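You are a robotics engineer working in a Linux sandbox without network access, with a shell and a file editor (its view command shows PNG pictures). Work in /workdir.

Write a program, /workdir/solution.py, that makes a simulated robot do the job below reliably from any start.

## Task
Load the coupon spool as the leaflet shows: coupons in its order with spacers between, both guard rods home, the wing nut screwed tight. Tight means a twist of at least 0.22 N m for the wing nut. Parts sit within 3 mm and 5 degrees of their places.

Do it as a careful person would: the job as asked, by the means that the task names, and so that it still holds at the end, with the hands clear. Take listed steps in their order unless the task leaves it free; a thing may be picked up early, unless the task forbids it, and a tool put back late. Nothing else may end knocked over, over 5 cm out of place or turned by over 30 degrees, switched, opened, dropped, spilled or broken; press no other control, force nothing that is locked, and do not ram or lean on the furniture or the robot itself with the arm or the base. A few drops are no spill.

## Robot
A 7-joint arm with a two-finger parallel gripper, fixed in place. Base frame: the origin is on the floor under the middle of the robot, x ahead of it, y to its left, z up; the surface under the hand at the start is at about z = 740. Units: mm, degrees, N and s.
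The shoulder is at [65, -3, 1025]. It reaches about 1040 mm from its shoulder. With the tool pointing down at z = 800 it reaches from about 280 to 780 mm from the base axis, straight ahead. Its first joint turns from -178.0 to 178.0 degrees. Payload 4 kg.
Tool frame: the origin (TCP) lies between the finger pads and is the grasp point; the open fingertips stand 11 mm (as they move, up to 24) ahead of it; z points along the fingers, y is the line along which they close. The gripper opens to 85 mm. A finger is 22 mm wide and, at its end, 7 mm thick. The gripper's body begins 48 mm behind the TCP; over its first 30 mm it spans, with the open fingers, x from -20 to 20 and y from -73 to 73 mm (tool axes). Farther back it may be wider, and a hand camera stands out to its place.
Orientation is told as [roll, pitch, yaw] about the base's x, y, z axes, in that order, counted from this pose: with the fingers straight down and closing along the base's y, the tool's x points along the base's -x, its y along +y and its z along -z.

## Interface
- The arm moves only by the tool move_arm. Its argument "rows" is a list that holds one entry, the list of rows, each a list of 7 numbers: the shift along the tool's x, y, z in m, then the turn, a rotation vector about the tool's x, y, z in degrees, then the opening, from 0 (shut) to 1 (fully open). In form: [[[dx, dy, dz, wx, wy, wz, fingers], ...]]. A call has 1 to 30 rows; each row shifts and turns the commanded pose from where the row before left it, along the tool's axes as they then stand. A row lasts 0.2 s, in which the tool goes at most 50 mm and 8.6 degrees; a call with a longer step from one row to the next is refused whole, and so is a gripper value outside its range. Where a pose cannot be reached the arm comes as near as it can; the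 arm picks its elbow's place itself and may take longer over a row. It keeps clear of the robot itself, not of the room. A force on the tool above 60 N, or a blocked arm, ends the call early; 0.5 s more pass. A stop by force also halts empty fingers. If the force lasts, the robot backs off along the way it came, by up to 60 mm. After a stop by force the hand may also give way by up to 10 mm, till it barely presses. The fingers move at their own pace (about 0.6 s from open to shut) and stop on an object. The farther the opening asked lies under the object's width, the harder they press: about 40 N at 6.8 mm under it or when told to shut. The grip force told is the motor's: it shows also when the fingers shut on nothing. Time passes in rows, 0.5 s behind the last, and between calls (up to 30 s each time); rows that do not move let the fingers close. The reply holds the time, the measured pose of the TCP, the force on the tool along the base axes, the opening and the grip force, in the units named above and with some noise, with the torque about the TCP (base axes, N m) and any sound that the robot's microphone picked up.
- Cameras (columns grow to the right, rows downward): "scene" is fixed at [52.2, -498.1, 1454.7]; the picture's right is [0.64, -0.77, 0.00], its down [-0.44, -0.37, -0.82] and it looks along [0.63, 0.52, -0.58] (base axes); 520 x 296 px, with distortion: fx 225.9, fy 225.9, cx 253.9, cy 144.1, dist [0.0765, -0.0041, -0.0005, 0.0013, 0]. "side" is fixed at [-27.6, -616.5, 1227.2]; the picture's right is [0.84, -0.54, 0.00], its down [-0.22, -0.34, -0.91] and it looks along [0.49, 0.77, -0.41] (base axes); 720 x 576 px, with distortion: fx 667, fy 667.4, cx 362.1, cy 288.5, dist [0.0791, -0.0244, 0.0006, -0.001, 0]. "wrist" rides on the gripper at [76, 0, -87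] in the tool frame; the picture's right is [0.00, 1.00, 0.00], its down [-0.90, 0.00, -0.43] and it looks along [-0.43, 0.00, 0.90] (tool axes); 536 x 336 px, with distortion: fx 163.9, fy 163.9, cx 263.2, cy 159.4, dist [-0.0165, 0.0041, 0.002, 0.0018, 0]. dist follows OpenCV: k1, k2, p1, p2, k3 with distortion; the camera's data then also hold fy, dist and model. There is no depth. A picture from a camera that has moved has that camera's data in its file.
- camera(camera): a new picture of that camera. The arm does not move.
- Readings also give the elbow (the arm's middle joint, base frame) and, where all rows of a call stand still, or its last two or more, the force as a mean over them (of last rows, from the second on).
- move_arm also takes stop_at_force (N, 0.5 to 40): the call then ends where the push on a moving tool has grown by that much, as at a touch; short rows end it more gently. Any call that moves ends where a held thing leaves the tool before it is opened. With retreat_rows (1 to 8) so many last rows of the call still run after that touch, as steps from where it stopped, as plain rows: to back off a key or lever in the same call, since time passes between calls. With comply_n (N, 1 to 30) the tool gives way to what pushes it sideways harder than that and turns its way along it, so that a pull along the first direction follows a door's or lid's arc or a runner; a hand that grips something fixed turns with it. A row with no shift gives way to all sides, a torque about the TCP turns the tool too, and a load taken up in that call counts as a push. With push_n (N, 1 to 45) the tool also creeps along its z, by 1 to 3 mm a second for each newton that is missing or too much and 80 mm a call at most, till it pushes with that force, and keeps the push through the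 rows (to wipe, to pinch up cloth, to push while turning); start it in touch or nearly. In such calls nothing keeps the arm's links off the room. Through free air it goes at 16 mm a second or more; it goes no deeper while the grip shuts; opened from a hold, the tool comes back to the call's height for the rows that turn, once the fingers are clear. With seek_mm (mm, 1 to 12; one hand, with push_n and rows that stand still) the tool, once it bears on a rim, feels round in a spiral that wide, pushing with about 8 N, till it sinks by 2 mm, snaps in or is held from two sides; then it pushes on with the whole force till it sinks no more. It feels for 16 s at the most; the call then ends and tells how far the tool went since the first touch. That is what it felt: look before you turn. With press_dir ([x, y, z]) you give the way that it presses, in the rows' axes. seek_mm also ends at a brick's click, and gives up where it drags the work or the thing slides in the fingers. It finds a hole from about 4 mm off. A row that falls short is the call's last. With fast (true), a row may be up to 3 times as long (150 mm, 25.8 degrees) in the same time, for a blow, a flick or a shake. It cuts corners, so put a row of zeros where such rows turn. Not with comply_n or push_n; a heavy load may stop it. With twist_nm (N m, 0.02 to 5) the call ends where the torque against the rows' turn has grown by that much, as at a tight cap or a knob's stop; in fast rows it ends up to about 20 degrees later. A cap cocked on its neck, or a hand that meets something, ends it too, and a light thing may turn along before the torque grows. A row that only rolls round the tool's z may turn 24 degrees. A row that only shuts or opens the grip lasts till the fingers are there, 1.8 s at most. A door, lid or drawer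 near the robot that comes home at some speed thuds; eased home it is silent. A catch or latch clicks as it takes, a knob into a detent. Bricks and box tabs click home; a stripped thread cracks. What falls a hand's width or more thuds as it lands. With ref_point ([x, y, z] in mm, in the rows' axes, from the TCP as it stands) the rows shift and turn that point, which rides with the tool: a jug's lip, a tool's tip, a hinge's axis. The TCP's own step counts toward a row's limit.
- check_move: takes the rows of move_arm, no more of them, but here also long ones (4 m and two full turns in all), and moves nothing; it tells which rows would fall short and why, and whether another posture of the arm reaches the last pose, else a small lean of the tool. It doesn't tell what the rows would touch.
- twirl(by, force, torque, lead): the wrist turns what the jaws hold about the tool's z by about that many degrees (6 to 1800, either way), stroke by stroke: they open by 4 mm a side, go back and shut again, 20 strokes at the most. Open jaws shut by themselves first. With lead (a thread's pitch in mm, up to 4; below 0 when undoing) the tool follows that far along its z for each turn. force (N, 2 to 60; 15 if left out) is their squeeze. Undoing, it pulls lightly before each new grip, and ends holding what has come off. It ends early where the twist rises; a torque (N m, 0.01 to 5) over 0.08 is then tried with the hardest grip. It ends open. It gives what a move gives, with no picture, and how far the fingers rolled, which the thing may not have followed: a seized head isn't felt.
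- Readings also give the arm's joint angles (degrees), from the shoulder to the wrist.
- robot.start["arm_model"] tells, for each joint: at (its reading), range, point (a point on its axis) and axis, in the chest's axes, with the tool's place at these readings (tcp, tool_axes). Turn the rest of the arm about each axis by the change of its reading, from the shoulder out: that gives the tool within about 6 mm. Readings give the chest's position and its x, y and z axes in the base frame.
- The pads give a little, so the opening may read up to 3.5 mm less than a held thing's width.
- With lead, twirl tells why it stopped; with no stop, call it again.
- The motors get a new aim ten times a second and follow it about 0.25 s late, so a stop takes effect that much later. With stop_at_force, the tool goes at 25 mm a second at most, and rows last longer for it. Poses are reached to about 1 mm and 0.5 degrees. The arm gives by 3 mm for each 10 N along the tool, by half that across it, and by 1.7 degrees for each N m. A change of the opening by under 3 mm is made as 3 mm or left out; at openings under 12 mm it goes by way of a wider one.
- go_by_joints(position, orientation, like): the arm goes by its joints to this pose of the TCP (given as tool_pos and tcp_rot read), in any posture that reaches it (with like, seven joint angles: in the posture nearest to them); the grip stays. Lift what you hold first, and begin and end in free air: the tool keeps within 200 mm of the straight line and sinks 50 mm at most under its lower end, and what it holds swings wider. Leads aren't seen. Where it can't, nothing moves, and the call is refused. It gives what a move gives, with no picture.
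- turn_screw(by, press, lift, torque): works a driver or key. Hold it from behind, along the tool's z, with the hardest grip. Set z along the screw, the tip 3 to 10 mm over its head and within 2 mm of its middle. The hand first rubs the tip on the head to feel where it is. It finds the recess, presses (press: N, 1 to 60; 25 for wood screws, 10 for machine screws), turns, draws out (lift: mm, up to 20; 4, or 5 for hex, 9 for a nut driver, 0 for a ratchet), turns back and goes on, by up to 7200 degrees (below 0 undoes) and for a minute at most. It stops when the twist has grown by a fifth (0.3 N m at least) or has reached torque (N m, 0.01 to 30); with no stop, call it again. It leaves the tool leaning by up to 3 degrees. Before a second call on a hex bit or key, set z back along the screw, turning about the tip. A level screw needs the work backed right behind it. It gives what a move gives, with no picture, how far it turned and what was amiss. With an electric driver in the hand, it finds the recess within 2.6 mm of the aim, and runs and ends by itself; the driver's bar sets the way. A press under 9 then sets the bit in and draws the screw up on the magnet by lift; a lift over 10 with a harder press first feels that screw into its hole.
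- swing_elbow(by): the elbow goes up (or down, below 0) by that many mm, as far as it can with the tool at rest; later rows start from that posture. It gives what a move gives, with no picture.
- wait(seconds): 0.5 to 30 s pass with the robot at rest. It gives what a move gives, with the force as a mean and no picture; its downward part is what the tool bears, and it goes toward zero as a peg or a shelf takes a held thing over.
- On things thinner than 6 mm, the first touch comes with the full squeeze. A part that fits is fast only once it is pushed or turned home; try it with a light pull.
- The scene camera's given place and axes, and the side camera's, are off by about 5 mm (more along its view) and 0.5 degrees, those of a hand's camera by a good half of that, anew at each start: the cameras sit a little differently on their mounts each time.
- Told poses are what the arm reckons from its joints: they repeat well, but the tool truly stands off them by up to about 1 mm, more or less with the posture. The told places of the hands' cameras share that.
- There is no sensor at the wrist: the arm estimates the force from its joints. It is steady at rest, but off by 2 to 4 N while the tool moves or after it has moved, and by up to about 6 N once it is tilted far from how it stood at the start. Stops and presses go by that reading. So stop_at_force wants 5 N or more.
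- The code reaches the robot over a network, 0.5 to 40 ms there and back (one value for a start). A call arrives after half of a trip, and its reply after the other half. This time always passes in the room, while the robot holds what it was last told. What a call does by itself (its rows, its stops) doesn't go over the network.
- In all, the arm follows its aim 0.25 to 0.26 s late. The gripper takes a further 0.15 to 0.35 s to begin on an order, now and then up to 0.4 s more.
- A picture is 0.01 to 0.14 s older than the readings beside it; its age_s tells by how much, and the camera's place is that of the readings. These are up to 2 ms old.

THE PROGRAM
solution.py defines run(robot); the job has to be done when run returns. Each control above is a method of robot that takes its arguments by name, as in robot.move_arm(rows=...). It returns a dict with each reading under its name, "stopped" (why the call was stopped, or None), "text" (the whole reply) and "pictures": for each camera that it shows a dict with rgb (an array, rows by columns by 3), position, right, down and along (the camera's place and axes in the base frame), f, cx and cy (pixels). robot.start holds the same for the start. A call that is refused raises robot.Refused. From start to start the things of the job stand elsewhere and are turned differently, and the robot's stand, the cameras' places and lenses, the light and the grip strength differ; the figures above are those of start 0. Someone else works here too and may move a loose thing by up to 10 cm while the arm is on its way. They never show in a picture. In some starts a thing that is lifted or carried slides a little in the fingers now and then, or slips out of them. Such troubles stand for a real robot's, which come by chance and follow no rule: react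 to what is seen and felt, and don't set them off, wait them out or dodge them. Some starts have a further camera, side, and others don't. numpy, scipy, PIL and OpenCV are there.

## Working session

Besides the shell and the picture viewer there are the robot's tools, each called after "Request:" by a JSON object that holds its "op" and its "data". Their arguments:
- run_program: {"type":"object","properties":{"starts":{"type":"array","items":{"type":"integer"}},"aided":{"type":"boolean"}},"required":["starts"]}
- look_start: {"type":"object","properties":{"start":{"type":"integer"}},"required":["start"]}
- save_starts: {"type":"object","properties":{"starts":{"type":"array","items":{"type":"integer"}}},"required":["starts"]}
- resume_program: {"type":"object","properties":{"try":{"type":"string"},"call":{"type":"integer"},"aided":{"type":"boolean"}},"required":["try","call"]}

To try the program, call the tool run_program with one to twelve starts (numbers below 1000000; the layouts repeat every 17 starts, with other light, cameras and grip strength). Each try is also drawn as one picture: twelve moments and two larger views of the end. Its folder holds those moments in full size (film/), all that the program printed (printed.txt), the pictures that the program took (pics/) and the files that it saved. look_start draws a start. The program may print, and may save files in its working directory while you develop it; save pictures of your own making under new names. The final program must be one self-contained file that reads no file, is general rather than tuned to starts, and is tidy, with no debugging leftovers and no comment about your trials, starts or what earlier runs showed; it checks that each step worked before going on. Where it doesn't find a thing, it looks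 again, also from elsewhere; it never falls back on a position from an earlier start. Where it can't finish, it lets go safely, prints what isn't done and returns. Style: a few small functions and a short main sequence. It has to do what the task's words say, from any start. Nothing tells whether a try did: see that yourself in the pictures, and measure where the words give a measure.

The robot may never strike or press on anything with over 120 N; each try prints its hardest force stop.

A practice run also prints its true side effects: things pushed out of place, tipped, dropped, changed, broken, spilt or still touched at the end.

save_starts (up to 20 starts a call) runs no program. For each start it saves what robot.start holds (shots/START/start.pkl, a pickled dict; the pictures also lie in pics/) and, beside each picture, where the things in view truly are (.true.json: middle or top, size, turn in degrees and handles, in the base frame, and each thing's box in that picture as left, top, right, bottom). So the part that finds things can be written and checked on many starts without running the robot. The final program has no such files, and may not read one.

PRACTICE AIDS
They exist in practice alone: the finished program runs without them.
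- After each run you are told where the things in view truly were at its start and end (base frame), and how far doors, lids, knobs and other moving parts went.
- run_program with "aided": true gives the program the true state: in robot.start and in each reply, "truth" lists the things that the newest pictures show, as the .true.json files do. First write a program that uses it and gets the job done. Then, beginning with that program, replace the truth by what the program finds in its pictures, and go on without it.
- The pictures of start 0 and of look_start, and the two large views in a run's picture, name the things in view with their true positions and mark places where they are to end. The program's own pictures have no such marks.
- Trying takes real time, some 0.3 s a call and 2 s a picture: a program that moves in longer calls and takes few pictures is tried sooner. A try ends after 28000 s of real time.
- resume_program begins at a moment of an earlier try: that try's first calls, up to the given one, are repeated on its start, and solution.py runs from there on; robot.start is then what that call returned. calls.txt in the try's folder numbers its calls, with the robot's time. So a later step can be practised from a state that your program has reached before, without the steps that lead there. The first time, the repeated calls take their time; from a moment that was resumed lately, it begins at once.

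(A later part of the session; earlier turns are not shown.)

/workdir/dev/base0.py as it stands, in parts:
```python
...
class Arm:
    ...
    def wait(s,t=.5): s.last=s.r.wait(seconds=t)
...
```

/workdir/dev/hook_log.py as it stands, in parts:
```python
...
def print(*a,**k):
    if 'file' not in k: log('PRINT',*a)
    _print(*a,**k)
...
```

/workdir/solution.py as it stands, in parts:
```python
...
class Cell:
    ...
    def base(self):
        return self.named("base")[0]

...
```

View /workdir/runs/053_start215/film.png

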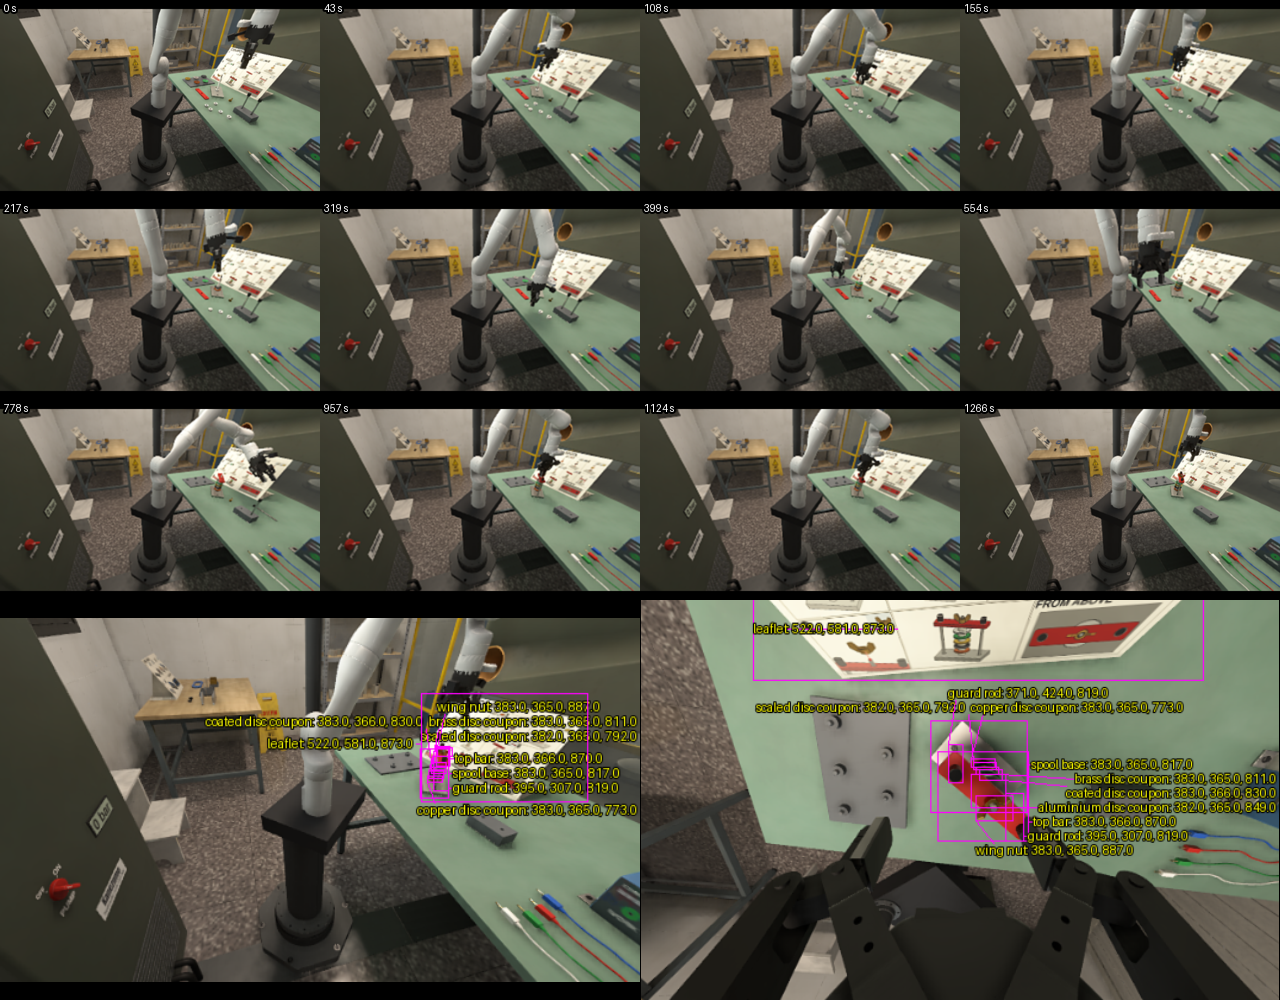

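```bash
cd /workdir && cat > tmp/check053.py <<'E'
import numpy as np
# start: base(x,y,yaw), five coupons, five spacers, bar(x,y,z,yaw), two rods, nut -- from the true end lines
D={
208:((560,392,-127),[(561,392,773),(561,392,792),(561,392,811),(560,391,830),(560,392,849)],[(560,392,801),(560,392,839),(561,392,858),(561,391,820),(561,392,783)],(561,392,870,53),[(524,344,819),(597,440,819)],(560,392,887)),
209:((503,431,-56),[(502,431,773),(502,432,792),(503,431,811),(503,431,830),(502,431,849)],[(502,430,801),(503,431,839),(503,431,858),(503,431,783),(502,430,820)],(503,431,870,122),[(470,482,819),(535,381,819)],(503,431,887)),
210:((452,173,178),[(452,174,773),(451,174,792),(451,174,811),(452,173,830),(452,174,849)],[(451,174,801),(452,173,858),(451,173,839),(452,174,783),(451,173,820)],(452,174,870,177),[(512,171,819),(392,177,819)],(452,173,887)),
211:((407,550,47),[(407,550,773),(407,550,792),(406,549,811),(406,549,830),(407,549,849)],[(406,549,801),(407,550,839),(407,549,858),(407,549,820),(407,549,783)],(407,550,870,46),[(366,506,819),(448,593,819)],(407,550,887)),
212:((443,398,156),[(443,398,773),(443,398,792),(443,398,811),(444,397,830),(443,398,849)],[(443,397,801),(442,397,783),(443,398,858),(442,397,820),(443,398,839)],(443,398,870,155),[(498,373,819),(389,422,819)],(443,398,887)),
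213:((542,414,-135),[(542,414,773),(542,414,792),(542,414,811),(542,414,830),(542,414,849)],[(541,414,801),(542,414,820),(542,414,858),(542,414,783),(542,414,839)],(542,414,870,44),[(500,372,819),(585,456,819)],(542,414,887)),
214:((418,342,23),[(419,342,773),(418,343,792),(418,342,811),(418,343,830),(418,343,849)],[(417,342,820),(418,342,839),(418,343,858),(419,343,783),(419,342,802)],(418,343,870,22),[(474,365,819),(363,320,819)],(418,342,887)),
215:((383,365,-77),[(383,365,773),(382,365,792),(383,365,811),(383,366,830),(382,365,849)],[(383,365,801),(382,365,820),(383,366,858),(383,365,783),(382,365,839)],(383,366,870,101),[(395,307,819),(371,424,819)],(383,365,887)),
216:((480,528,24),[(480,529,773),(480,529,792),(479,529,811),(480,529,830),(480,528,849)],[(479,529,783),(480,529,839),(480,528,858),(480,528,801),(480,528,820)],(480,528,870,23),[(535,552,819),(425,505,819)],(480,528,887)),
217:((523,-37,123),[(523,-37,773),(523,-37,792),(523,-37,811),(523,-38,830),(523,-37,849)],[(522,-37,783),(523,-37,839),(523,-38,858),(523,-38,820),(523,-38,801)],(523,-37,870,122),[(555,-88,819),(491,14,819)],(523,-37,887)),
}
for s,(b,c,sp,bar,rods,nut) in D.items():
    o=np.array(b[:2]); d=np.array([np.cos(np.radians(b[2])),np.sin(np.radians(b[2]))])
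    off=lambda p,xy,z: np.linalg.norm(np.r_[p[:2]-xy,p[2]-z])
    ec=max(off(np.array(p),o,773+19*i) for i,p in enumerate(c))
    es=max(off(np.array(p),o,782.5+19*i) for i,p in enumerate(sorted(sp,key=lambda p:p[2])))
    er=max(min(off(np.array(r),o+k*60*d,819) for k in (-1,1)) for r in rods)
    print(s,f"coupons {ec:.1f} spacers {es:.1f} bar {off(np.array(bar),o,870):.1f} mm {(bar[3]-b[2]+90)%180-90} deg rods {er:.1f} nut {off(np.array(nut),o,887):.1f}")
E
python3 tmp/check053.py; cmp solution.py runs/053_start208/solution.py && echo same file; awk 'length>120' solution.py | wc -l; python3 -m pyflakes solution.py 2>&1 | head; grep -nE "#" solution.py | grep -iE "start [0-9]|trial|run[s ]|earlier|debug|todo" | head
```

```text
208 coupons 1.0 spacers 1.5 bar 1.0 mm 0 deg rods 0.9 nut 0.0
209 coupons 1.4 spacers 1.5 bar 0.0 mm -2 deg rods 1.6 nut 0.0
210 coupons 1.4 spacers 1.5 bar 1.0 mm -1 deg rods 1.9 nut 0.0
211 coupons 1.4 spacers 1.5 bar 0.0 mm -1 deg rods 0.9 nut 0.0
212 coupons 1.4 spacers 1.5 bar 0.0 mm -1 deg rods 0.9 nut 0.0
213 coupons 0.0 spacers 1.1 bar 0.0 mm -1 deg rods 0.7 nut 0.0
214 coupons 1.0 spacers 1.5 bar 1.0 mm -1 deg rods 1.5 nut 0.0
215 coupons 1.0 spacers 1.1 bar 1.0 mm -2 deg rods 1.6 nut 0.0
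216 coupons 1.4 spacers 1.5 bar 0.0 mm -1 deg rods 1.4 nut 0.0
217 coupons 1.0 spacers 1.1 bar 0.0 mm -1 deg rods 1.0 nut 0.0
same file
0
python3.13: No module named pyflakes
```

View /workdir/runs/053_start209/film.png

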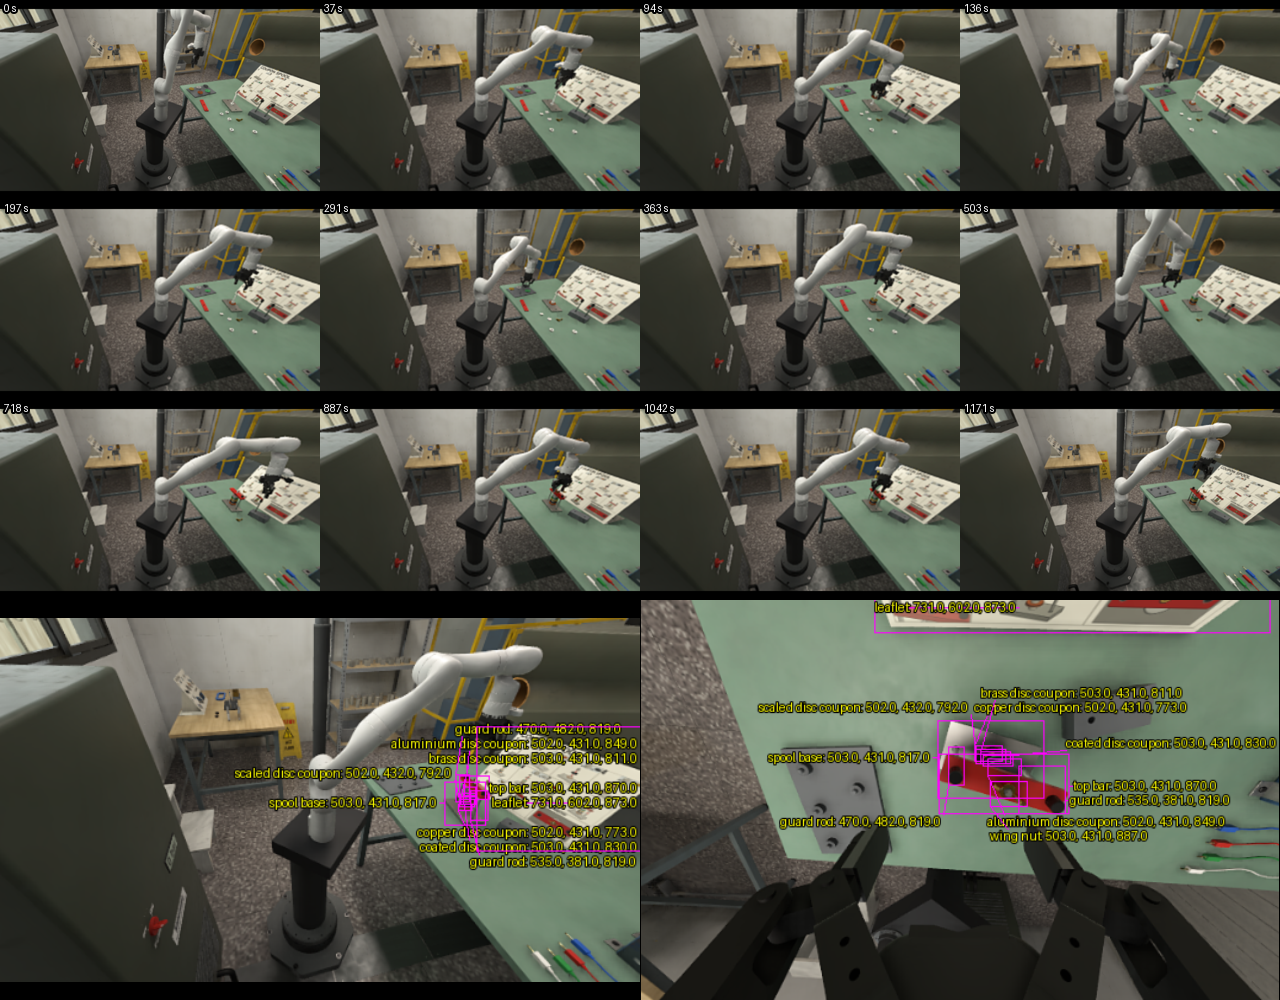

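```bash
cd /workdir && for d in runs/053_start*; do echo $d $(grep " wait" $d/calls.txt | tail -1) / $(tail -1 $d/calls.txt); done
cat > solution.py <<'E'
def run(robot):
    loaded = robot.start["wrist_torque"][2]
    robot.move_arm(rows=[[[0, 0, 0, 0, 0, 0, 54 / 85]]])
    free = robot.wait(seconds=1)["wrist_torque"][2]
    print(f"PROBE width {robot.start['width']} twist {loaded} free {free} net {loaded - free:.2f}")
E
md5sum solution_final_candidate1.py
```

```text
runs/053_start208 612 849.5 s wait / 621 858.4 s move_arm
runs/053_start209 789 1160.7 s wait / 798 1171.2 s move_arm
runs/053_start210 639 907.4 s wait / 649 919.6 s move_arm
runs/053_start211 631 885.1 s wait / 640 894.6 s move_arm
runs/053_start212 625 889.8 s wait / 634 898.8 s move_arm
runs/053_start213 624 882.4 s wait / 633 891.1 s move_arm
runs/053_start214 602 842.6 s wait / 611 853.5 s move_arm
runs/053_start215 807 1254.7 s wait / 816 1266.5 s move_arm
runs/053_start216 648 910.0 s wait / 658 919.6 s move_arm
runs/053_start217 613 835.2 s wait / 622 844.0 s move_arm
b320ce7838c7f23cac8a3942f618d670  solution_final_candidate1.py
```

Request:
{"op": "resume_program", "data": {"try": "053_start209", "call": 789}}

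```text
start 209: the program ran to its end; ended at 1164 s after 2 calls; force stops 0; side effects: none; picture: runs/054_start209/film.png
truly, at the start (base frame, mm): spool base middle [502.0, 430.0, 817.0], turned -55.0 degrees; copper disc coupon middle [228.0, 476.0, 764.0], turned 141.0 degrees; spool spacer middle [451.0, 272.0, 747.0], turned 122.0 degrees; scaled disc coupon middle [241.0, 628.0, 764.0], turned 141.0 degrees; spool spacer middle [659.0, 198.0, 747.0], turned -173.0 degrees; brass disc coupon middle [135.0, 498.0, 764.0], turned 141.0 degrees; spool spacer middle [533.0, 138.0, 747.0], turned 124.0 degrees; coated disc coupon middle [281.0, 542.0, 764.0], turned 141.0 degrees; spool spacer middle [483.0, 317.0, 747.0], turned 98.0 degrees; aluminium disc coupon middle [188.0, 563.0, 764.0], turned 141.0 degrees; spool spacer middle [508.0, 241.0, 747.0], turned 147.0 degrees; top bar middle [307.0, 319.0, 745.0], turned 121.0 degrees; guard rod middle [655.0, 390.0, 818.0], turned 154.0 degrees; guard rod middle [709.0, 365.0, 818.0], turned 154.0 degrees; wing nut middle [568.0, 268.0, 752.0], turned 30.0 degrees; coupon peg board middle [221.0, 536.0, 754.0], turned -39.0 degrees
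truly, at the end (base frame, mm): spool base middle [503.0, 431.0, 817.0], turned -56.0 degrees; copper disc coupon middle [502.0, 431.0, 773.0], turned 108.0 degrees; spool spacer middle [502.0, 430.0, 801.0], turned 137.0 degrees; scaled disc coupon middle [502.0, 432.0, 792.0], turned 75.0 degrees; spool spacer middle [503.0, 431.0, 839.0], turned -141.0 degrees; brass disc coupon middle [503.0, 431.0, 811.0], turned 103.0 degrees; spool spacer middle [503.0, 431.0, 858.0], turned 155.0 degrees; coated disc coupon middle [503.0, 431.0, 830.0], turned 110.0 degrees; spool spacer middle [503.0, 431.0, 783.0], turned 114.0 degrees; aluminium disc coupon middle [502.0, 431.0, 849.0], turned 111.0 degrees; spool spacer middle [502.0, 430.0, 820.0], turned 166.0 degrees; top bar middle [503.0, 431.0, 870.0], turned 122.0 degrees; guard rod middle [470.0, 482.0, 819.0], turned -174.0 degrees; guard rod middle [535.0, 381.0, 819.0], turned 178.0 degrees; wing nut middle [503.0, 431.0, 887.0], turned -72.0 degrees; rod holder middle [680.0, 377.0, 760.0], turned -26.0 degrees
PROBE width 18.5 twist 0.74 free -0.01 net 0.75
```

Request:
{"op": "resume_program", "data": {"try": "053_start208", "call": 612}}

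```text
start 208: the program ran to its end; ended at 852 s after 2 calls; force stops 0; side effects: none; picture: runs/055_start208/film.png
truly, at the start (base frame, mm): spool base middle [561.0, 392.0, 817.0], turned -123.0 degrees; copper disc coupon middle [288.0, 478.0, 764.0], turned 120.0 degrees; spool spacer middle [438.0, 220.0, 747.0], turned -108.0 degrees; scaled disc coupon middle [353.0, 617.0, 764.0], turned 120.0 degrees; spool spacer middle [493.0, 144.0, 747.0], turned 111.0 degrees; brass disc coupon middle [208.0, 531.0, 764.0], turned 120.0 degrees; spool spacer middle [553.0, 111.0, 747.0], turned 102.0 degrees; coated disc coupon middle [360.0, 521.0, 764.0], turned 120.0 degrees; spool spacer middle [546.0, 166.0, 747.0], turned 141.0 degrees; aluminium disc coupon middle [281.0, 574.0, 764.0], turned 120.0 degrees; spool spacer middle [574.0, 222.0, 747.0], turned 155.0 degrees; top bar middle [410.0, 417.0, 745.0], turned 41.0 degrees; guard rod middle [695.0, 209.0, 818.0], turned 116.0 degrees; guard rod middle [721.0, 155.0, 818.0], turned 116.0 degrees; wing nut middle [668.0, 348.0, 752.0], turned 9.0 degrees; coupon peg board middle [302.0, 537.0, 754.0], turned -60.0 degrees
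truly, at the end (base frame, mm): spool base middle [560.0, 392.0, 817.0], turned -127.0 degrees; copper disc coupon middle [561.0, 392.0, 773.0], turned 96.0 degrees; spool spacer middle [560.0, 392.0, 801.0], turned -103.0 degrees; scaled disc coupon middle [561.0, 392.0, 792.0], turned 97.0 degrees; spool spacer middle [560.0, 392.0, 839.0], turned 131.0 degrees; brass disc coupon middle [561.0, 392.0, 811.0], turned 73.0 degrees; spool spacer middle [561.0, 392.0, 858.0], turned 123.0 degrees; coated disc coupon middle [560.0, 391.0, 830.0], turned 95.0 degrees; spool spacer middle [561.0, 391.0, 820.0], turned 128.0 degrees; aluminium disc coupon middle [560.0, 392.0, 849.0], turned 73.0 degrees; spool spacer middle [561.0, 392.0, 783.0], turned 153.0 degrees; top bar middle [561.0, 392.0, 870.0], turned 53.0 degrees; guard rod middle [524.0, 344.0, 819.0], turned 138.0 degrees; guard rod middle [597.0, 440.0, 819.0], turned 142.0 degrees; wing nut middle [560.0, 392.0, 887.0], turned -98.0 degrees; rod holder middle [706.0, 182.0, 760.0], turned -64.0 degrees
PROBE width 19.1 twist 1.04 free -0.02 net 1.06
```

Request:
{"op": "resume_program", "data": {"try": "053_start210", "call": 639}}

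```text
start 210: the program ran to its end; ended at 911 s after 2 calls; force stops 0; side effects: none; picture: runs/056_start210/film.png
truly, at the start (base frame, mm): spool base middle [452.0, 173.0, 817.0], turned -173.0 degrees; copper disc coupon middle [470.0, 339.0, 764.0], turned 91.0 degrees; spool spacer middle [301.0, -50.0, 747.0], turned 93.0 degrees; scaled disc coupon middle [594.0, 428.0, 764.0], turned 91.0 degrees; spool spacer middle [271.0, -118.0, 747.0], turned 173.0 degrees; brass disc coupon middle [426.0, 424.0, 764.0], turned 91.0 degrees; spool spacer middle [319.0, -101.0, 747.0], turned 64.0 degrees; coated disc coupon middle [554.0, 341.0, 764.0], turned 91.0 degrees; spool spacer middle [422.0, -59.0, 747.0], turned 73.0 degrees; aluminium disc coupon middle [510.0, 426.0, 764.0], turned 91.0 degrees; spool spacer middle [375.0, -87.0, 747.0], turned 147.0 degrees; top bar middle [398.0, 20.0, 745.0], turned 177.0 degrees; guard rod middle [479.0, -139.0, 818.0], turned 69.0 degrees; guard rod middle [458.0, -195.0, 818.0], turned 69.0 degrees; wing nut middle [558.0, -5.0, 752.0], turned -5.0 degrees; coupon peg board middle [511.0, 383.0, 754.0], turned -89.0 degrees
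truly, at the end (base frame, mm): spool base middle [452.0, 173.0, 817.0], turned 178.0 degrees; copper disc coupon middle [452.0, 174.0, 773.0], turned 59.0 degrees; spool spacer middle [451.0, 174.0, 801.0], turned 128.0 degrees; scaled disc coupon middle [451.0, 174.0, 792.0], turned 62.0 degrees; spool spacer middle [452.0, 173.0, 858.0], turned -142.0 degrees; brass disc coupon middle [451.0, 174.0, 811.0], turned 62.0 degrees; spool spacer middle [451.0, 173.0, 839.0], turned 99.0 degrees; coated disc coupon middle [452.0, 173.0, 830.0], turned 70.0 degrees; spool spacer middle [452.0, 174.0, 783.0], turned 108.0 degrees; aluminium disc coupon middle [452.0, 174.0, 849.0], turned 64.0 degrees; spool spacer middle [451.0, 173.0, 820.0], turned 162.0 degrees; top bar middle [452.0, 174.0, 870.0], turned 177.0 degrees; guard rod middle [512.0, 171.0, 819.0], turned 101.0 degrees; guard rod middle [392.0, 177.0, 819.0], turned 99.0 degrees; wing nut middle [452.0, 173.0, 887.0], turned 152.0 degrees; coupon peg board middle [511.0, 383.0, 754.0], turned -89.0 degrees
PROBE width 18.2 twist 0.51 free 0.02 net 0.49
```

Request:
{"op": "resume_program", "data": {"try": "053_start211", "call": 631}}

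```text
start 211: the program ran to its end; ended at 888 s after 2 calls; force stops 0; side effects: none; picture: runs/057_start211/film.png
truly, at the start (base frame, mm): spool base middle [405.0, 550.0, 817.0], turned 60.0 degrees; copper disc coupon middle [278.0, 611.0, 764.0], turned 149.0 degrees; spool spacer middle [354.0, 325.0, 747.0], turned -152.0 degrees; scaled disc coupon middle [270.0, 763.0, 764.0], turned 149.0 degrees; spool spacer middle [529.0, 271.0, 747.0], turned 135.0 degrees; brass disc coupon middle [183.0, 620.0, 764.0], turned 149.0 degrees; spool spacer middle [407.0, 190.0, 747.0], turned 116.0 degrees; coated disc coupon middle [322.0, 682.0, 764.0], turned 149.0 degrees; spool spacer middle [334.0, 282.0, 747.0], turned 152.0 degrees; aluminium disc coupon middle [227.0, 691.0, 764.0], turned 149.0 degrees; spool spacer middle [419.0, 323.0, 747.0], turned 136.0 degrees; top bar middle [275.0, 413.0, 745.0], turned 6.0 degrees; guard rod middle [585.0, 394.0, 818.0], turned 125.0 degrees; guard rod middle [619.0, 345.0, 818.0], turned 125.0 degrees; wing nut middle [495.0, 400.0, 752.0], turned 15.0 degrees; rod holder middle [600.0, 369.0, 760.0], turned -55.0 degrees
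truly, at the end (base frame, mm): spool base middle [407.0, 550.0, 817.0], turned 47.0 degrees; copper disc coupon middle [407.0, 550.0, 773.0], turned 120.0 degrees; spool spacer middle [406.0, 549.0, 801.0], turned -171.0 degrees; scaled disc coupon middle [407.0, 550.0, 792.0], turned 107.0 degrees; spool spacer middle [407.0, 550.0, 839.0], turned 165.0 degrees; brass disc coupon middle [406.0, 549.0, 811.0], turned 113.0 degrees; spool spacer middle [407.0, 549.0, 858.0], turned 132.0 degrees; coated disc coupon middle [406.0, 549.0, 830.0], turned 119.0 degrees; spool spacer middle [407.0, 549.0, 820.0], turned 149.0 degrees; aluminium disc coupon middle [407.0, 549.0, 849.0], turned 118.0 degrees; spool spacer middle [407.0, 549.0, 783.0], turned 130.0 degrees; top bar middle [407.0, 550.0, 870.0], turned 46.0 degrees; guard rod middle [366.0, 506.0, 819.0], turned 146.0 degrees; guard rod middle [448.0, 593.0, 819.0], turned 141.0 degrees; wing nut middle [407.0, 550.0, 887.0], turned -96.0 degrees; coupon peg board middle [263.0, 669.0, 754.0], turned -31.0 degrees
PROBE width 18.8 twist 0.69 free -0.16 net 0.85
```

Request:
{"op": "resume_program", "data": {"try": "053_start212", "call": 625}}

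```text
start 212: the program ran to its end; ended at 892 s after 2 calls; force stops 0; side effects: none; picture: runs/058_start212/film.png
truly, at the start (base frame, mm): spool base middle [443.0, 397.0, 817.0], turned 164.0 degrees; copper disc coupon middle [248.0, 487.0, 764.0], turned 113.0 degrees; spool spacer middle [368.0, 177.0, 747.0], turned 134.0 degrees; scaled disc coupon middle [331.0, 615.0, 764.0], turned 113.0 degrees; spool spacer middle [419.0, 217.0, 747.0], turned 109.0 degrees; brass disc coupon middle [176.0, 550.0, 764.0], turned 113.0 degrees; spool spacer middle [545.0, 81.0, 747.0], turned 162.0 degrees; coated disc coupon middle [325.0, 519.0, 764.0], turned 113.0 degrees; spool spacer middle [428.0, 159.0, 747.0], turned 108.0 degrees; aluminium disc coupon middle [254.0, 582.0, 764.0], turned 113.0 degrees; spool spacer middle [499.0, 100.0, 747.0], turned 52.0 degrees; top bar middle [294.0, 265.0, 745.0], turned -61.0 degrees; guard rod middle [661.0, 310.0, 818.0], turned 145.0 degrees; guard rod middle [710.0, 276.0, 818.0], turned 145.0 degrees; wing nut middle [564.0, 320.0, 749.0], turned -24.0 degrees; coupon peg board middle [270.0, 543.0, 754.0], turned -67.0 degrees
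truly, at the end (base frame, mm): spool base middle [443.0, 398.0, 817.0], turned 156.0 degrees; copper disc coupon middle [443.0, 398.0, 773.0], turned 57.0 degrees; spool spacer middle [443.0, 397.0, 801.0], turned -173.0 degrees; scaled disc coupon middle [443.0, 398.0, 792.0], turned 99.0 degrees; spool spacer middle [442.0, 397.0, 783.0], turned 112.0 degrees; brass disc coupon middle [443.0, 398.0, 811.0], turned 67.0 degrees; spool spacer middle [443.0, 398.0, 858.0], turned 180.0 degrees; coated disc coupon middle [444.0, 397.0, 830.0], turned 88.0 degrees; spool spacer middle [442.0, 397.0, 820.0], turned 113.0 degrees; aluminium disc coupon middle [443.0, 398.0, 849.0], turned 65.0 degrees; spool spacer middle [443.0, 398.0, 839.0], turned 68.0 degrees; top bar middle [443.0, 398.0, 870.0], turned 155.0 degrees; guard rod middle [498.0, 373.0, 819.0], turned 154.0 degrees; guard rod middle [389.0, 422.0, 819.0], turned 156.0 degrees; wing nut middle [443.0, 398.0, 887.0], turned 79.0 degrees; coupon peg board middle [270.0, 543.0, 754.0], turned -67.0 degrees
PROBE width 18.3 twist 0.68 free -0.06 net 0.74
```

Request:
{"op": "resume_program", "data": {"try": "053_start213", "call": 624}}

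```text
start 213: the program ran to its end; ended at 885 s after 2 calls; force stops 0; side effects: none; picture: runs/059_start213/film.png
truly, at the start (base frame, mm): spool base middle [539.0, 416.0, 817.0], turned -127.0 degrees; copper disc coupon middle [278.0, 452.0, 764.0], turned 127.0 degrees; spool spacer middle [447.0, 219.0, 747.0], turned 144.0 degrees; scaled disc coupon middle [326.0, 596.0, 764.0], turned 127.0 degrees; spool spacer middle [427.0, 165.0, 747.0], turned 148.0 degrees; brass disc coupon middle [192.0, 495.0, 764.0], turned 127.0 degrees; spool spacer middle [629.0, 67.0, 747.0], turned 147.0 degrees; coated disc coupon middle [345.0, 503.0, 764.0], turned 127.0 degrees; spool spacer middle [593.0, 212.0, 747.0], turned 80.0 degrees; aluminium disc coupon middle [259.0, 546.0, 764.0], turned 127.0 degrees; spool spacer middle [522.0, 83.0, 747.0], turned -3.0 degrees; top bar middle [350.0, 285.0, 745.0], turned 111.0 degrees; guard rod middle [699.0, 245.0, 818.0], turned 128.0 degrees; guard rod middle [735.0, 198.0, 818.0], turned 128.0 degrees; wing nut middle [658.0, 373.0, 749.0], turned 174.0 degrees; banana plug middle [747.0, -134.0, 746.0], turned 135.0 degrees
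truly, at the end (base frame, mm): spool base middle [542.0, 414.0, 817.0], turned -135.0 degrees; copper disc coupon middle [542.0, 414.0, 773.0], turned 91.0 degrees; spool spacer middle [541.0, 414.0, 801.0], turned 147.0 degrees; scaled disc coupon middle [542.0, 414.0, 792.0], turned 77.0 degrees; spool spacer middle [542.0, 414.0, 820.0], turned 147.0 degrees; brass disc coupon middle [542.0, 414.0, 811.0], turned 82.0 degrees; spool spacer middle [542.0, 414.0, 858.0], turned 174.0 degrees; coated disc coupon middle [542.0, 414.0, 830.0], turned 92.0 degrees; spool spacer middle [542.0, 414.0, 783.0], turned 55.0 degrees; aluminium disc coupon middle [542.0, 414.0, 849.0], turned 79.0 degrees; spool spacer middle [542.0, 414.0, 839.0], turned 8.0 degrees; top bar middle [542.0, 414.0, 870.0], turned 44.0 degrees; guard rod middle [500.0, 372.0, 819.0], turned 131.0 degrees; guard rod middle [585.0, 456.0, 819.0], turned 135.0 degrees; wing nut middle [542.0, 414.0, 887.0], turned -107.0 degrees; leaflet middle [819.0, 503.0, 873.0], turned -48.0 degrees
PROBE width 18.9 twist 0.8 free -0.05 net 0.85
```

Request:
{"op": "resume_program", "data": {"try": "053_start214", "call": 602}}

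```text
start 214: the program ran to its end; ended at 845 s after 2 calls; force stops 0; side effects: none; picture: runs/060_start214/film.png
truly, at the start (base frame, mm): spool base middle [417.0, 342.0, 817.0], turned 28.0 degrees; copper disc coupon middle [195.0, 380.0, 764.0], turned 132.0 degrees; spool spacer middle [381.0, 118.0, 747.0], turned 124.0 degrees; scaled disc coupon middle [231.0, 528.0, 764.0], turned 132.0 degrees; spool spacer middle [451.0, 116.0, 747.0], turned 145.0 degrees; brass disc coupon middle [106.0, 415.0, 764.0], turned 132.0 degrees; spool spacer middle [418.0, 74.0, 747.0], turned 136.0 degrees; coated disc coupon middle [257.0, 436.0, 764.0], turned 132.0 degrees; spool spacer middle [497.0, 219.0, 747.0], turned -62.0 degrees; aluminium disc coupon middle [169.0, 472.0, 764.0], turned 132.0 degrees; spool spacer middle [516.0, 177.0, 747.0], turned -128.0 degrees; top bar middle [302.0, 205.0, 745.0], turned 81.0 degrees; guard rod middle [643.0, 221.0, 818.0], turned 98.0 degrees; guard rod middle [651.0, 161.0, 818.0], turned 98.0 degrees; wing nut middle [479.0, 274.0, 752.0], turned 37.0 degrees; leaflet middle [480.0, 605.0, 873.0], turned -38.0 degrees
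truly, at the end (base frame, mm): spool base middle [418.0, 342.0, 817.0], turned 23.0 degrees; copper disc coupon middle [419.0, 342.0, 773.0], turned 101.0 degrees; spool spacer middle [417.0, 342.0, 820.0], turned 156.0 degrees; scaled disc coupon middle [418.0, 343.0, 792.0], turned 98.0 degrees; spool spacer middle [418.0, 342.0, 839.0], turned 164.0 degrees; brass disc coupon middle [418.0, 342.0, 811.0], turned 76.0 degrees; spool spacer middle [418.0, 343.0, 858.0], turned 155.0 degrees; coated disc coupon middle [418.0, 343.0, 830.0], turned 107.0 degrees; spool spacer middle [419.0, 343.0, 783.0], turned -100.0 degrees; aluminium disc coupon middle [418.0, 343.0, 849.0], turned 92.0 degrees; spool spacer middle [419.0, 342.0, 802.0], turned -115.0 degrees; top bar middle [418.0, 343.0, 870.0], turned 22.0 degrees; guard rod middle [474.0, 365.0, 819.0], turned 112.0 degrees; guard rod middle [363.0, 320.0, 819.0], turned 111.0 degrees; wing nut middle [418.0, 342.0, 887.0], turned -10.0 degrees; leaflet middle [480.0, 605.0, 873.0], turned -38.0 degrees
PROBE width 18.4 twist 0.86 free 0.16 net 0.70
```

Request:
{"op": "resume_program", "data": {"try": "053_start215", "call": 807}}

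```text
start 215: the program ran to its end; ended at 1257 s after 2 calls; force stops 0; side effects: none; picture: runs/061_start215/film.png
truly, at the start (base frame, mm): spool base middle [384.0, 365.0, 817.0], turned -76.0 degrees; copper disc coupon middle [210.0, 425.0, 764.0], turned 136.0 degrees; spool spacer middle [354.0, 140.0, 747.0], turned 142.0 degrees; scaled disc coupon middle [236.0, 575.0, 764.0], turned 136.0 degrees; spool spacer middle [385.0, 112.0, 747.0], turned 134.0 degrees; brass disc coupon middle [119.0, 454.0, 764.0], turned 136.0 degrees; spool spacer middle [493.0, 92.0, 747.0], turned -62.0 degrees; coated disc coupon middle [269.0, 485.0, 764.0], turned 136.0 degrees; spool spacer middle [403.0, 195.0, 747.0], turned 142.0 degrees; aluminium disc coupon middle [177.0, 514.0, 764.0], turned 136.0 degrees; spool spacer middle [443.0, 118.0, 747.0], turned 140.0 degrees; top bar middle [290.0, 286.0, 745.0], turned 134.0 degrees; guard rod middle [547.0, 173.0, 818.0], turned 141.0 degrees; guard rod middle [594.0, 136.0, 818.0], turned 141.0 degrees; wing nut middle [485.0, 290.0, 752.0], turned 62.0 degrees; rod holder middle [569.0, 154.0, 760.0], turned -39.0 degrees
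truly, at the end (base frame, mm): spool base middle [383.0, 365.0, 817.0], turned -77.0 degrees; copper disc coupon middle [383.0, 365.0, 773.0], turned 101.0 degrees; spool spacer middle [383.0, 365.0, 801.0], turned -164.0 degrees; scaled disc coupon middle [382.0, 365.0, 792.0], turned 101.0 degrees; spool spacer middle [382.0, 365.0, 820.0], turned 161.0 degrees; brass disc coupon middle [383.0, 365.0, 811.0], turned -175.0 degrees; spool spacer middle [383.0, 366.0, 858.0], turned -22.0 degrees; coated disc coupon middle [383.0, 366.0, 830.0], turned 118.0 degrees; spool spacer middle [383.0, 365.0, 783.0], turned 158.0 degrees; aluminium disc coupon middle [382.0, 365.0, 849.0], turned 99.0 degrees; spool spacer middle [382.0, 365.0, 839.0], turned -177.0 degrees; top bar middle [383.0, 366.0, 870.0], turned 101.0 degrees; guard rod middle [395.0, 307.0, 819.0], turned -71.0 degrees; guard rod middle [371.0, 424.0, 819.0], turned 180.0 degrees; wing nut middle [383.0, 365.0, 887.0], turned -2.0 degrees; leaflet middle [522.0, 581.0, 873.0], turned -32.0 degrees
PROBE width 18.5 twist 0.69 free -0.16 net 0.85
```

Request:
{"op": "resume_program", "data": {"try": "053_start216", "call": 648}}

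```text
start 216: the program ran to its end; ended at 914 s after 2 calls; force stops 0; side effects: none; picture: runs/062_start216/film.png
truly, at the start (base frame, mm): spool base middle [501.0, 475.0, 817.0], turned 30.0 degrees; copper disc coupon middle [259.0, 564.0, 764.0], turned 120.0 degrees; spool spacer middle [522.0, 353.0, 747.0], turned -21.0 degrees; scaled disc coupon middle [324.0, 702.0, 764.0], turned 120.0 degrees; spool spacer middle [475.0, 201.0, 747.0], turned 157.0 degrees; brass disc coupon middle [179.0, 617.0, 764.0], turned 120.0 degrees; spool spacer middle [636.0, 204.0, 747.0], turned 149.0 degrees; coated disc coupon middle [331.0, 606.0, 764.0], turned 120.0 degrees; spool spacer middle [457.0, 248.0, 747.0], turned 156.0 degrees; aluminium disc coupon middle [252.0, 659.0, 764.0], turned 120.0 degrees; spool spacer middle [549.0, 234.0, 747.0], turned 154.0 degrees; top bar middle [339.0, 349.0, 745.0], turned 139.0 degrees; guard rod middle [643.0, 356.0, 818.0], turned 109.0 degrees; guard rod middle [662.0, 299.0, 818.0], turned 109.0 degrees; wing nut middle [540.0, 296.0, 752.0], turned 27.0 degrees
truly, at the end (base frame, mm): spool base middle [480.0, 528.0, 817.0], turned 24.0 degrees; copper disc coupon middle [480.0, 529.0, 773.0], turned 86.0 degrees; spool spacer middle [479.0, 529.0, 783.0], turned -19.0 degrees; scaled disc coupon middle [480.0, 529.0, 792.0], turned 80.0 degrees; spool spacer middle [480.0, 529.0, 839.0], turned 161.0 degrees; brass disc coupon middle [479.0, 529.0, 811.0], turned 81.0 degrees; spool spacer middle [480.0, 528.0, 858.0], turned 155.0 degrees; coated disc coupon middle [480.0, 529.0, 830.0], turned 97.0 degrees; spool spacer middle [480.0, 528.0, 801.0], turned 124.0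 degrees; aluminium disc coupon middle [480.0, 528.0, 849.0], turned 81.0 degrees; spool spacer middle [480.0, 528.0, 820.0], turned 158.0 degrees; top bar middle [480.0, 528.0, 870.0], turned 23.0 degrees; guard rod middle [535.0, 552.0, 819.0], turned 142.0 degrees; guard rod middle [425.0, 505.0, 819.0], turned 147.0 degrees; wing nut middle [480.0, 528.0, 887.0], turned -98.0 degrees; leaflet middle [571.0, 723.0, 873.0], turned -46.0 degrees
PROBE width 18.0 twist 0.56 free 0.07 net 0.49
```

Request:
{"op": "resume_program", "data": {"try": "053_start217", "call": 613}}

```text
start 217: the program ran to its end; ended at 838 s after 2 calls; force stops 0; side effects: none; picture: runs/063_start217/film.png
truly, at the start (base frame, mm): spool base middle [523.0, -38.0, 817.0], turned 126.0 degrees; copper disc coupon middle [402.0, 147.0, 764.0], turned 108.0 degrees; spool spacer middle [443.0, -162.0, 747.0], turned -92.0 degrees; scaled disc coupon middle [497.0, 267.0, 764.0], turned 108.0 degrees; spool spacer middle [255.0, -169.0, 747.0], turned 92.0 degrees; brass disc coupon middle [336.0, 216.0, 764.0], turned 108.0 degrees; spool spacer middle [281.0, -222.0, 747.0], turned 57.0 degrees; coated disc coupon middle [482.0, 172.0, 764.0], turned 108.0 degrees; spool spacer middle [370.0, -164.0, 747.0], turned 128.0 degrees; aluminium disc coupon middle [416.0, 241.0, 764.0], turned 108.0 degrees; spool spacer middle [448.0, -217.0, 747.0], turned 165.0 degrees; top bar middle [318.0, -53.0, 745.0], turned 73.0 degrees; guard rod middle [611.0, -290.0, 818.0], turned 53.0 degrees; guard rod middle [574.0, -338.0, 818.0], turned 53.0 degrees; wing nut middle [539.0, -222.0, 752.0], turned 5.0 degrees; coupon peg board middle [429.0, 200.0, 754.0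], turned -72.0 degrees
truly, at the end (base frame, mm): spool base middle [523.0, -37.0, 817.0], turned 123.0 degrees; copper disc coupon middle [523.0, -37.0, 773.0], turned 65.0 degrees; spool spacer middle [522.0, -37.0, 783.0], turned -74.0 degrees; scaled disc coupon middle [523.0, -37.0, 792.0], turned 66.0 degrees; spool spacer middle [523.0, -37.0, 839.0], turned 122.0 degrees; brass disc coupon middle [523.0, -37.0, 811.0], turned 44.0 degrees; spool spacer middle [523.0, -38.0, 858.0], turned 86.0 degrees; coated disc coupon middle [523.0, -38.0, 830.0], turned 64.0 degrees; spool spacer middle [523.0, -38.0, 820.0], turned 140.0 degrees; aluminium disc coupon middle [523.0, -37.0, 849.0], turned 62.0 degrees; spool spacer middle [523.0, -38.0, 801.0], turned -178.0 degrees; top bar middle [523.0, -37.0, 870.0], turned 122.0 degrees; guard rod middle [555.0, -88.0, 819.0], turned 58.0 degrees; guard rod middle [491.0, 14.0, 819.0], turned 97.0 degrees; wing nut middle [523.0, -37.0, 887.0], turned -145.0 degrees; leaflet middle [802.0, 38.0, 873.0], turned -87.0 degrees
PROBE width 18.8 twist 0.94 free 0.04 net 0.90
```

```bash
cd /workdir && cp solution_final_candidate1.py solution.py && cmp solution.py runs/053_start217/solution.py && echo "identical to the tested file" && md5sum solution.py && python3 -c "import solution; print(callable(solution.run))" && wc -l solution.py
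```

```text
identical to the tested file
b320ce7838c7f23cac8a3942f618d670  solution.py
True
1529 solution.py
```

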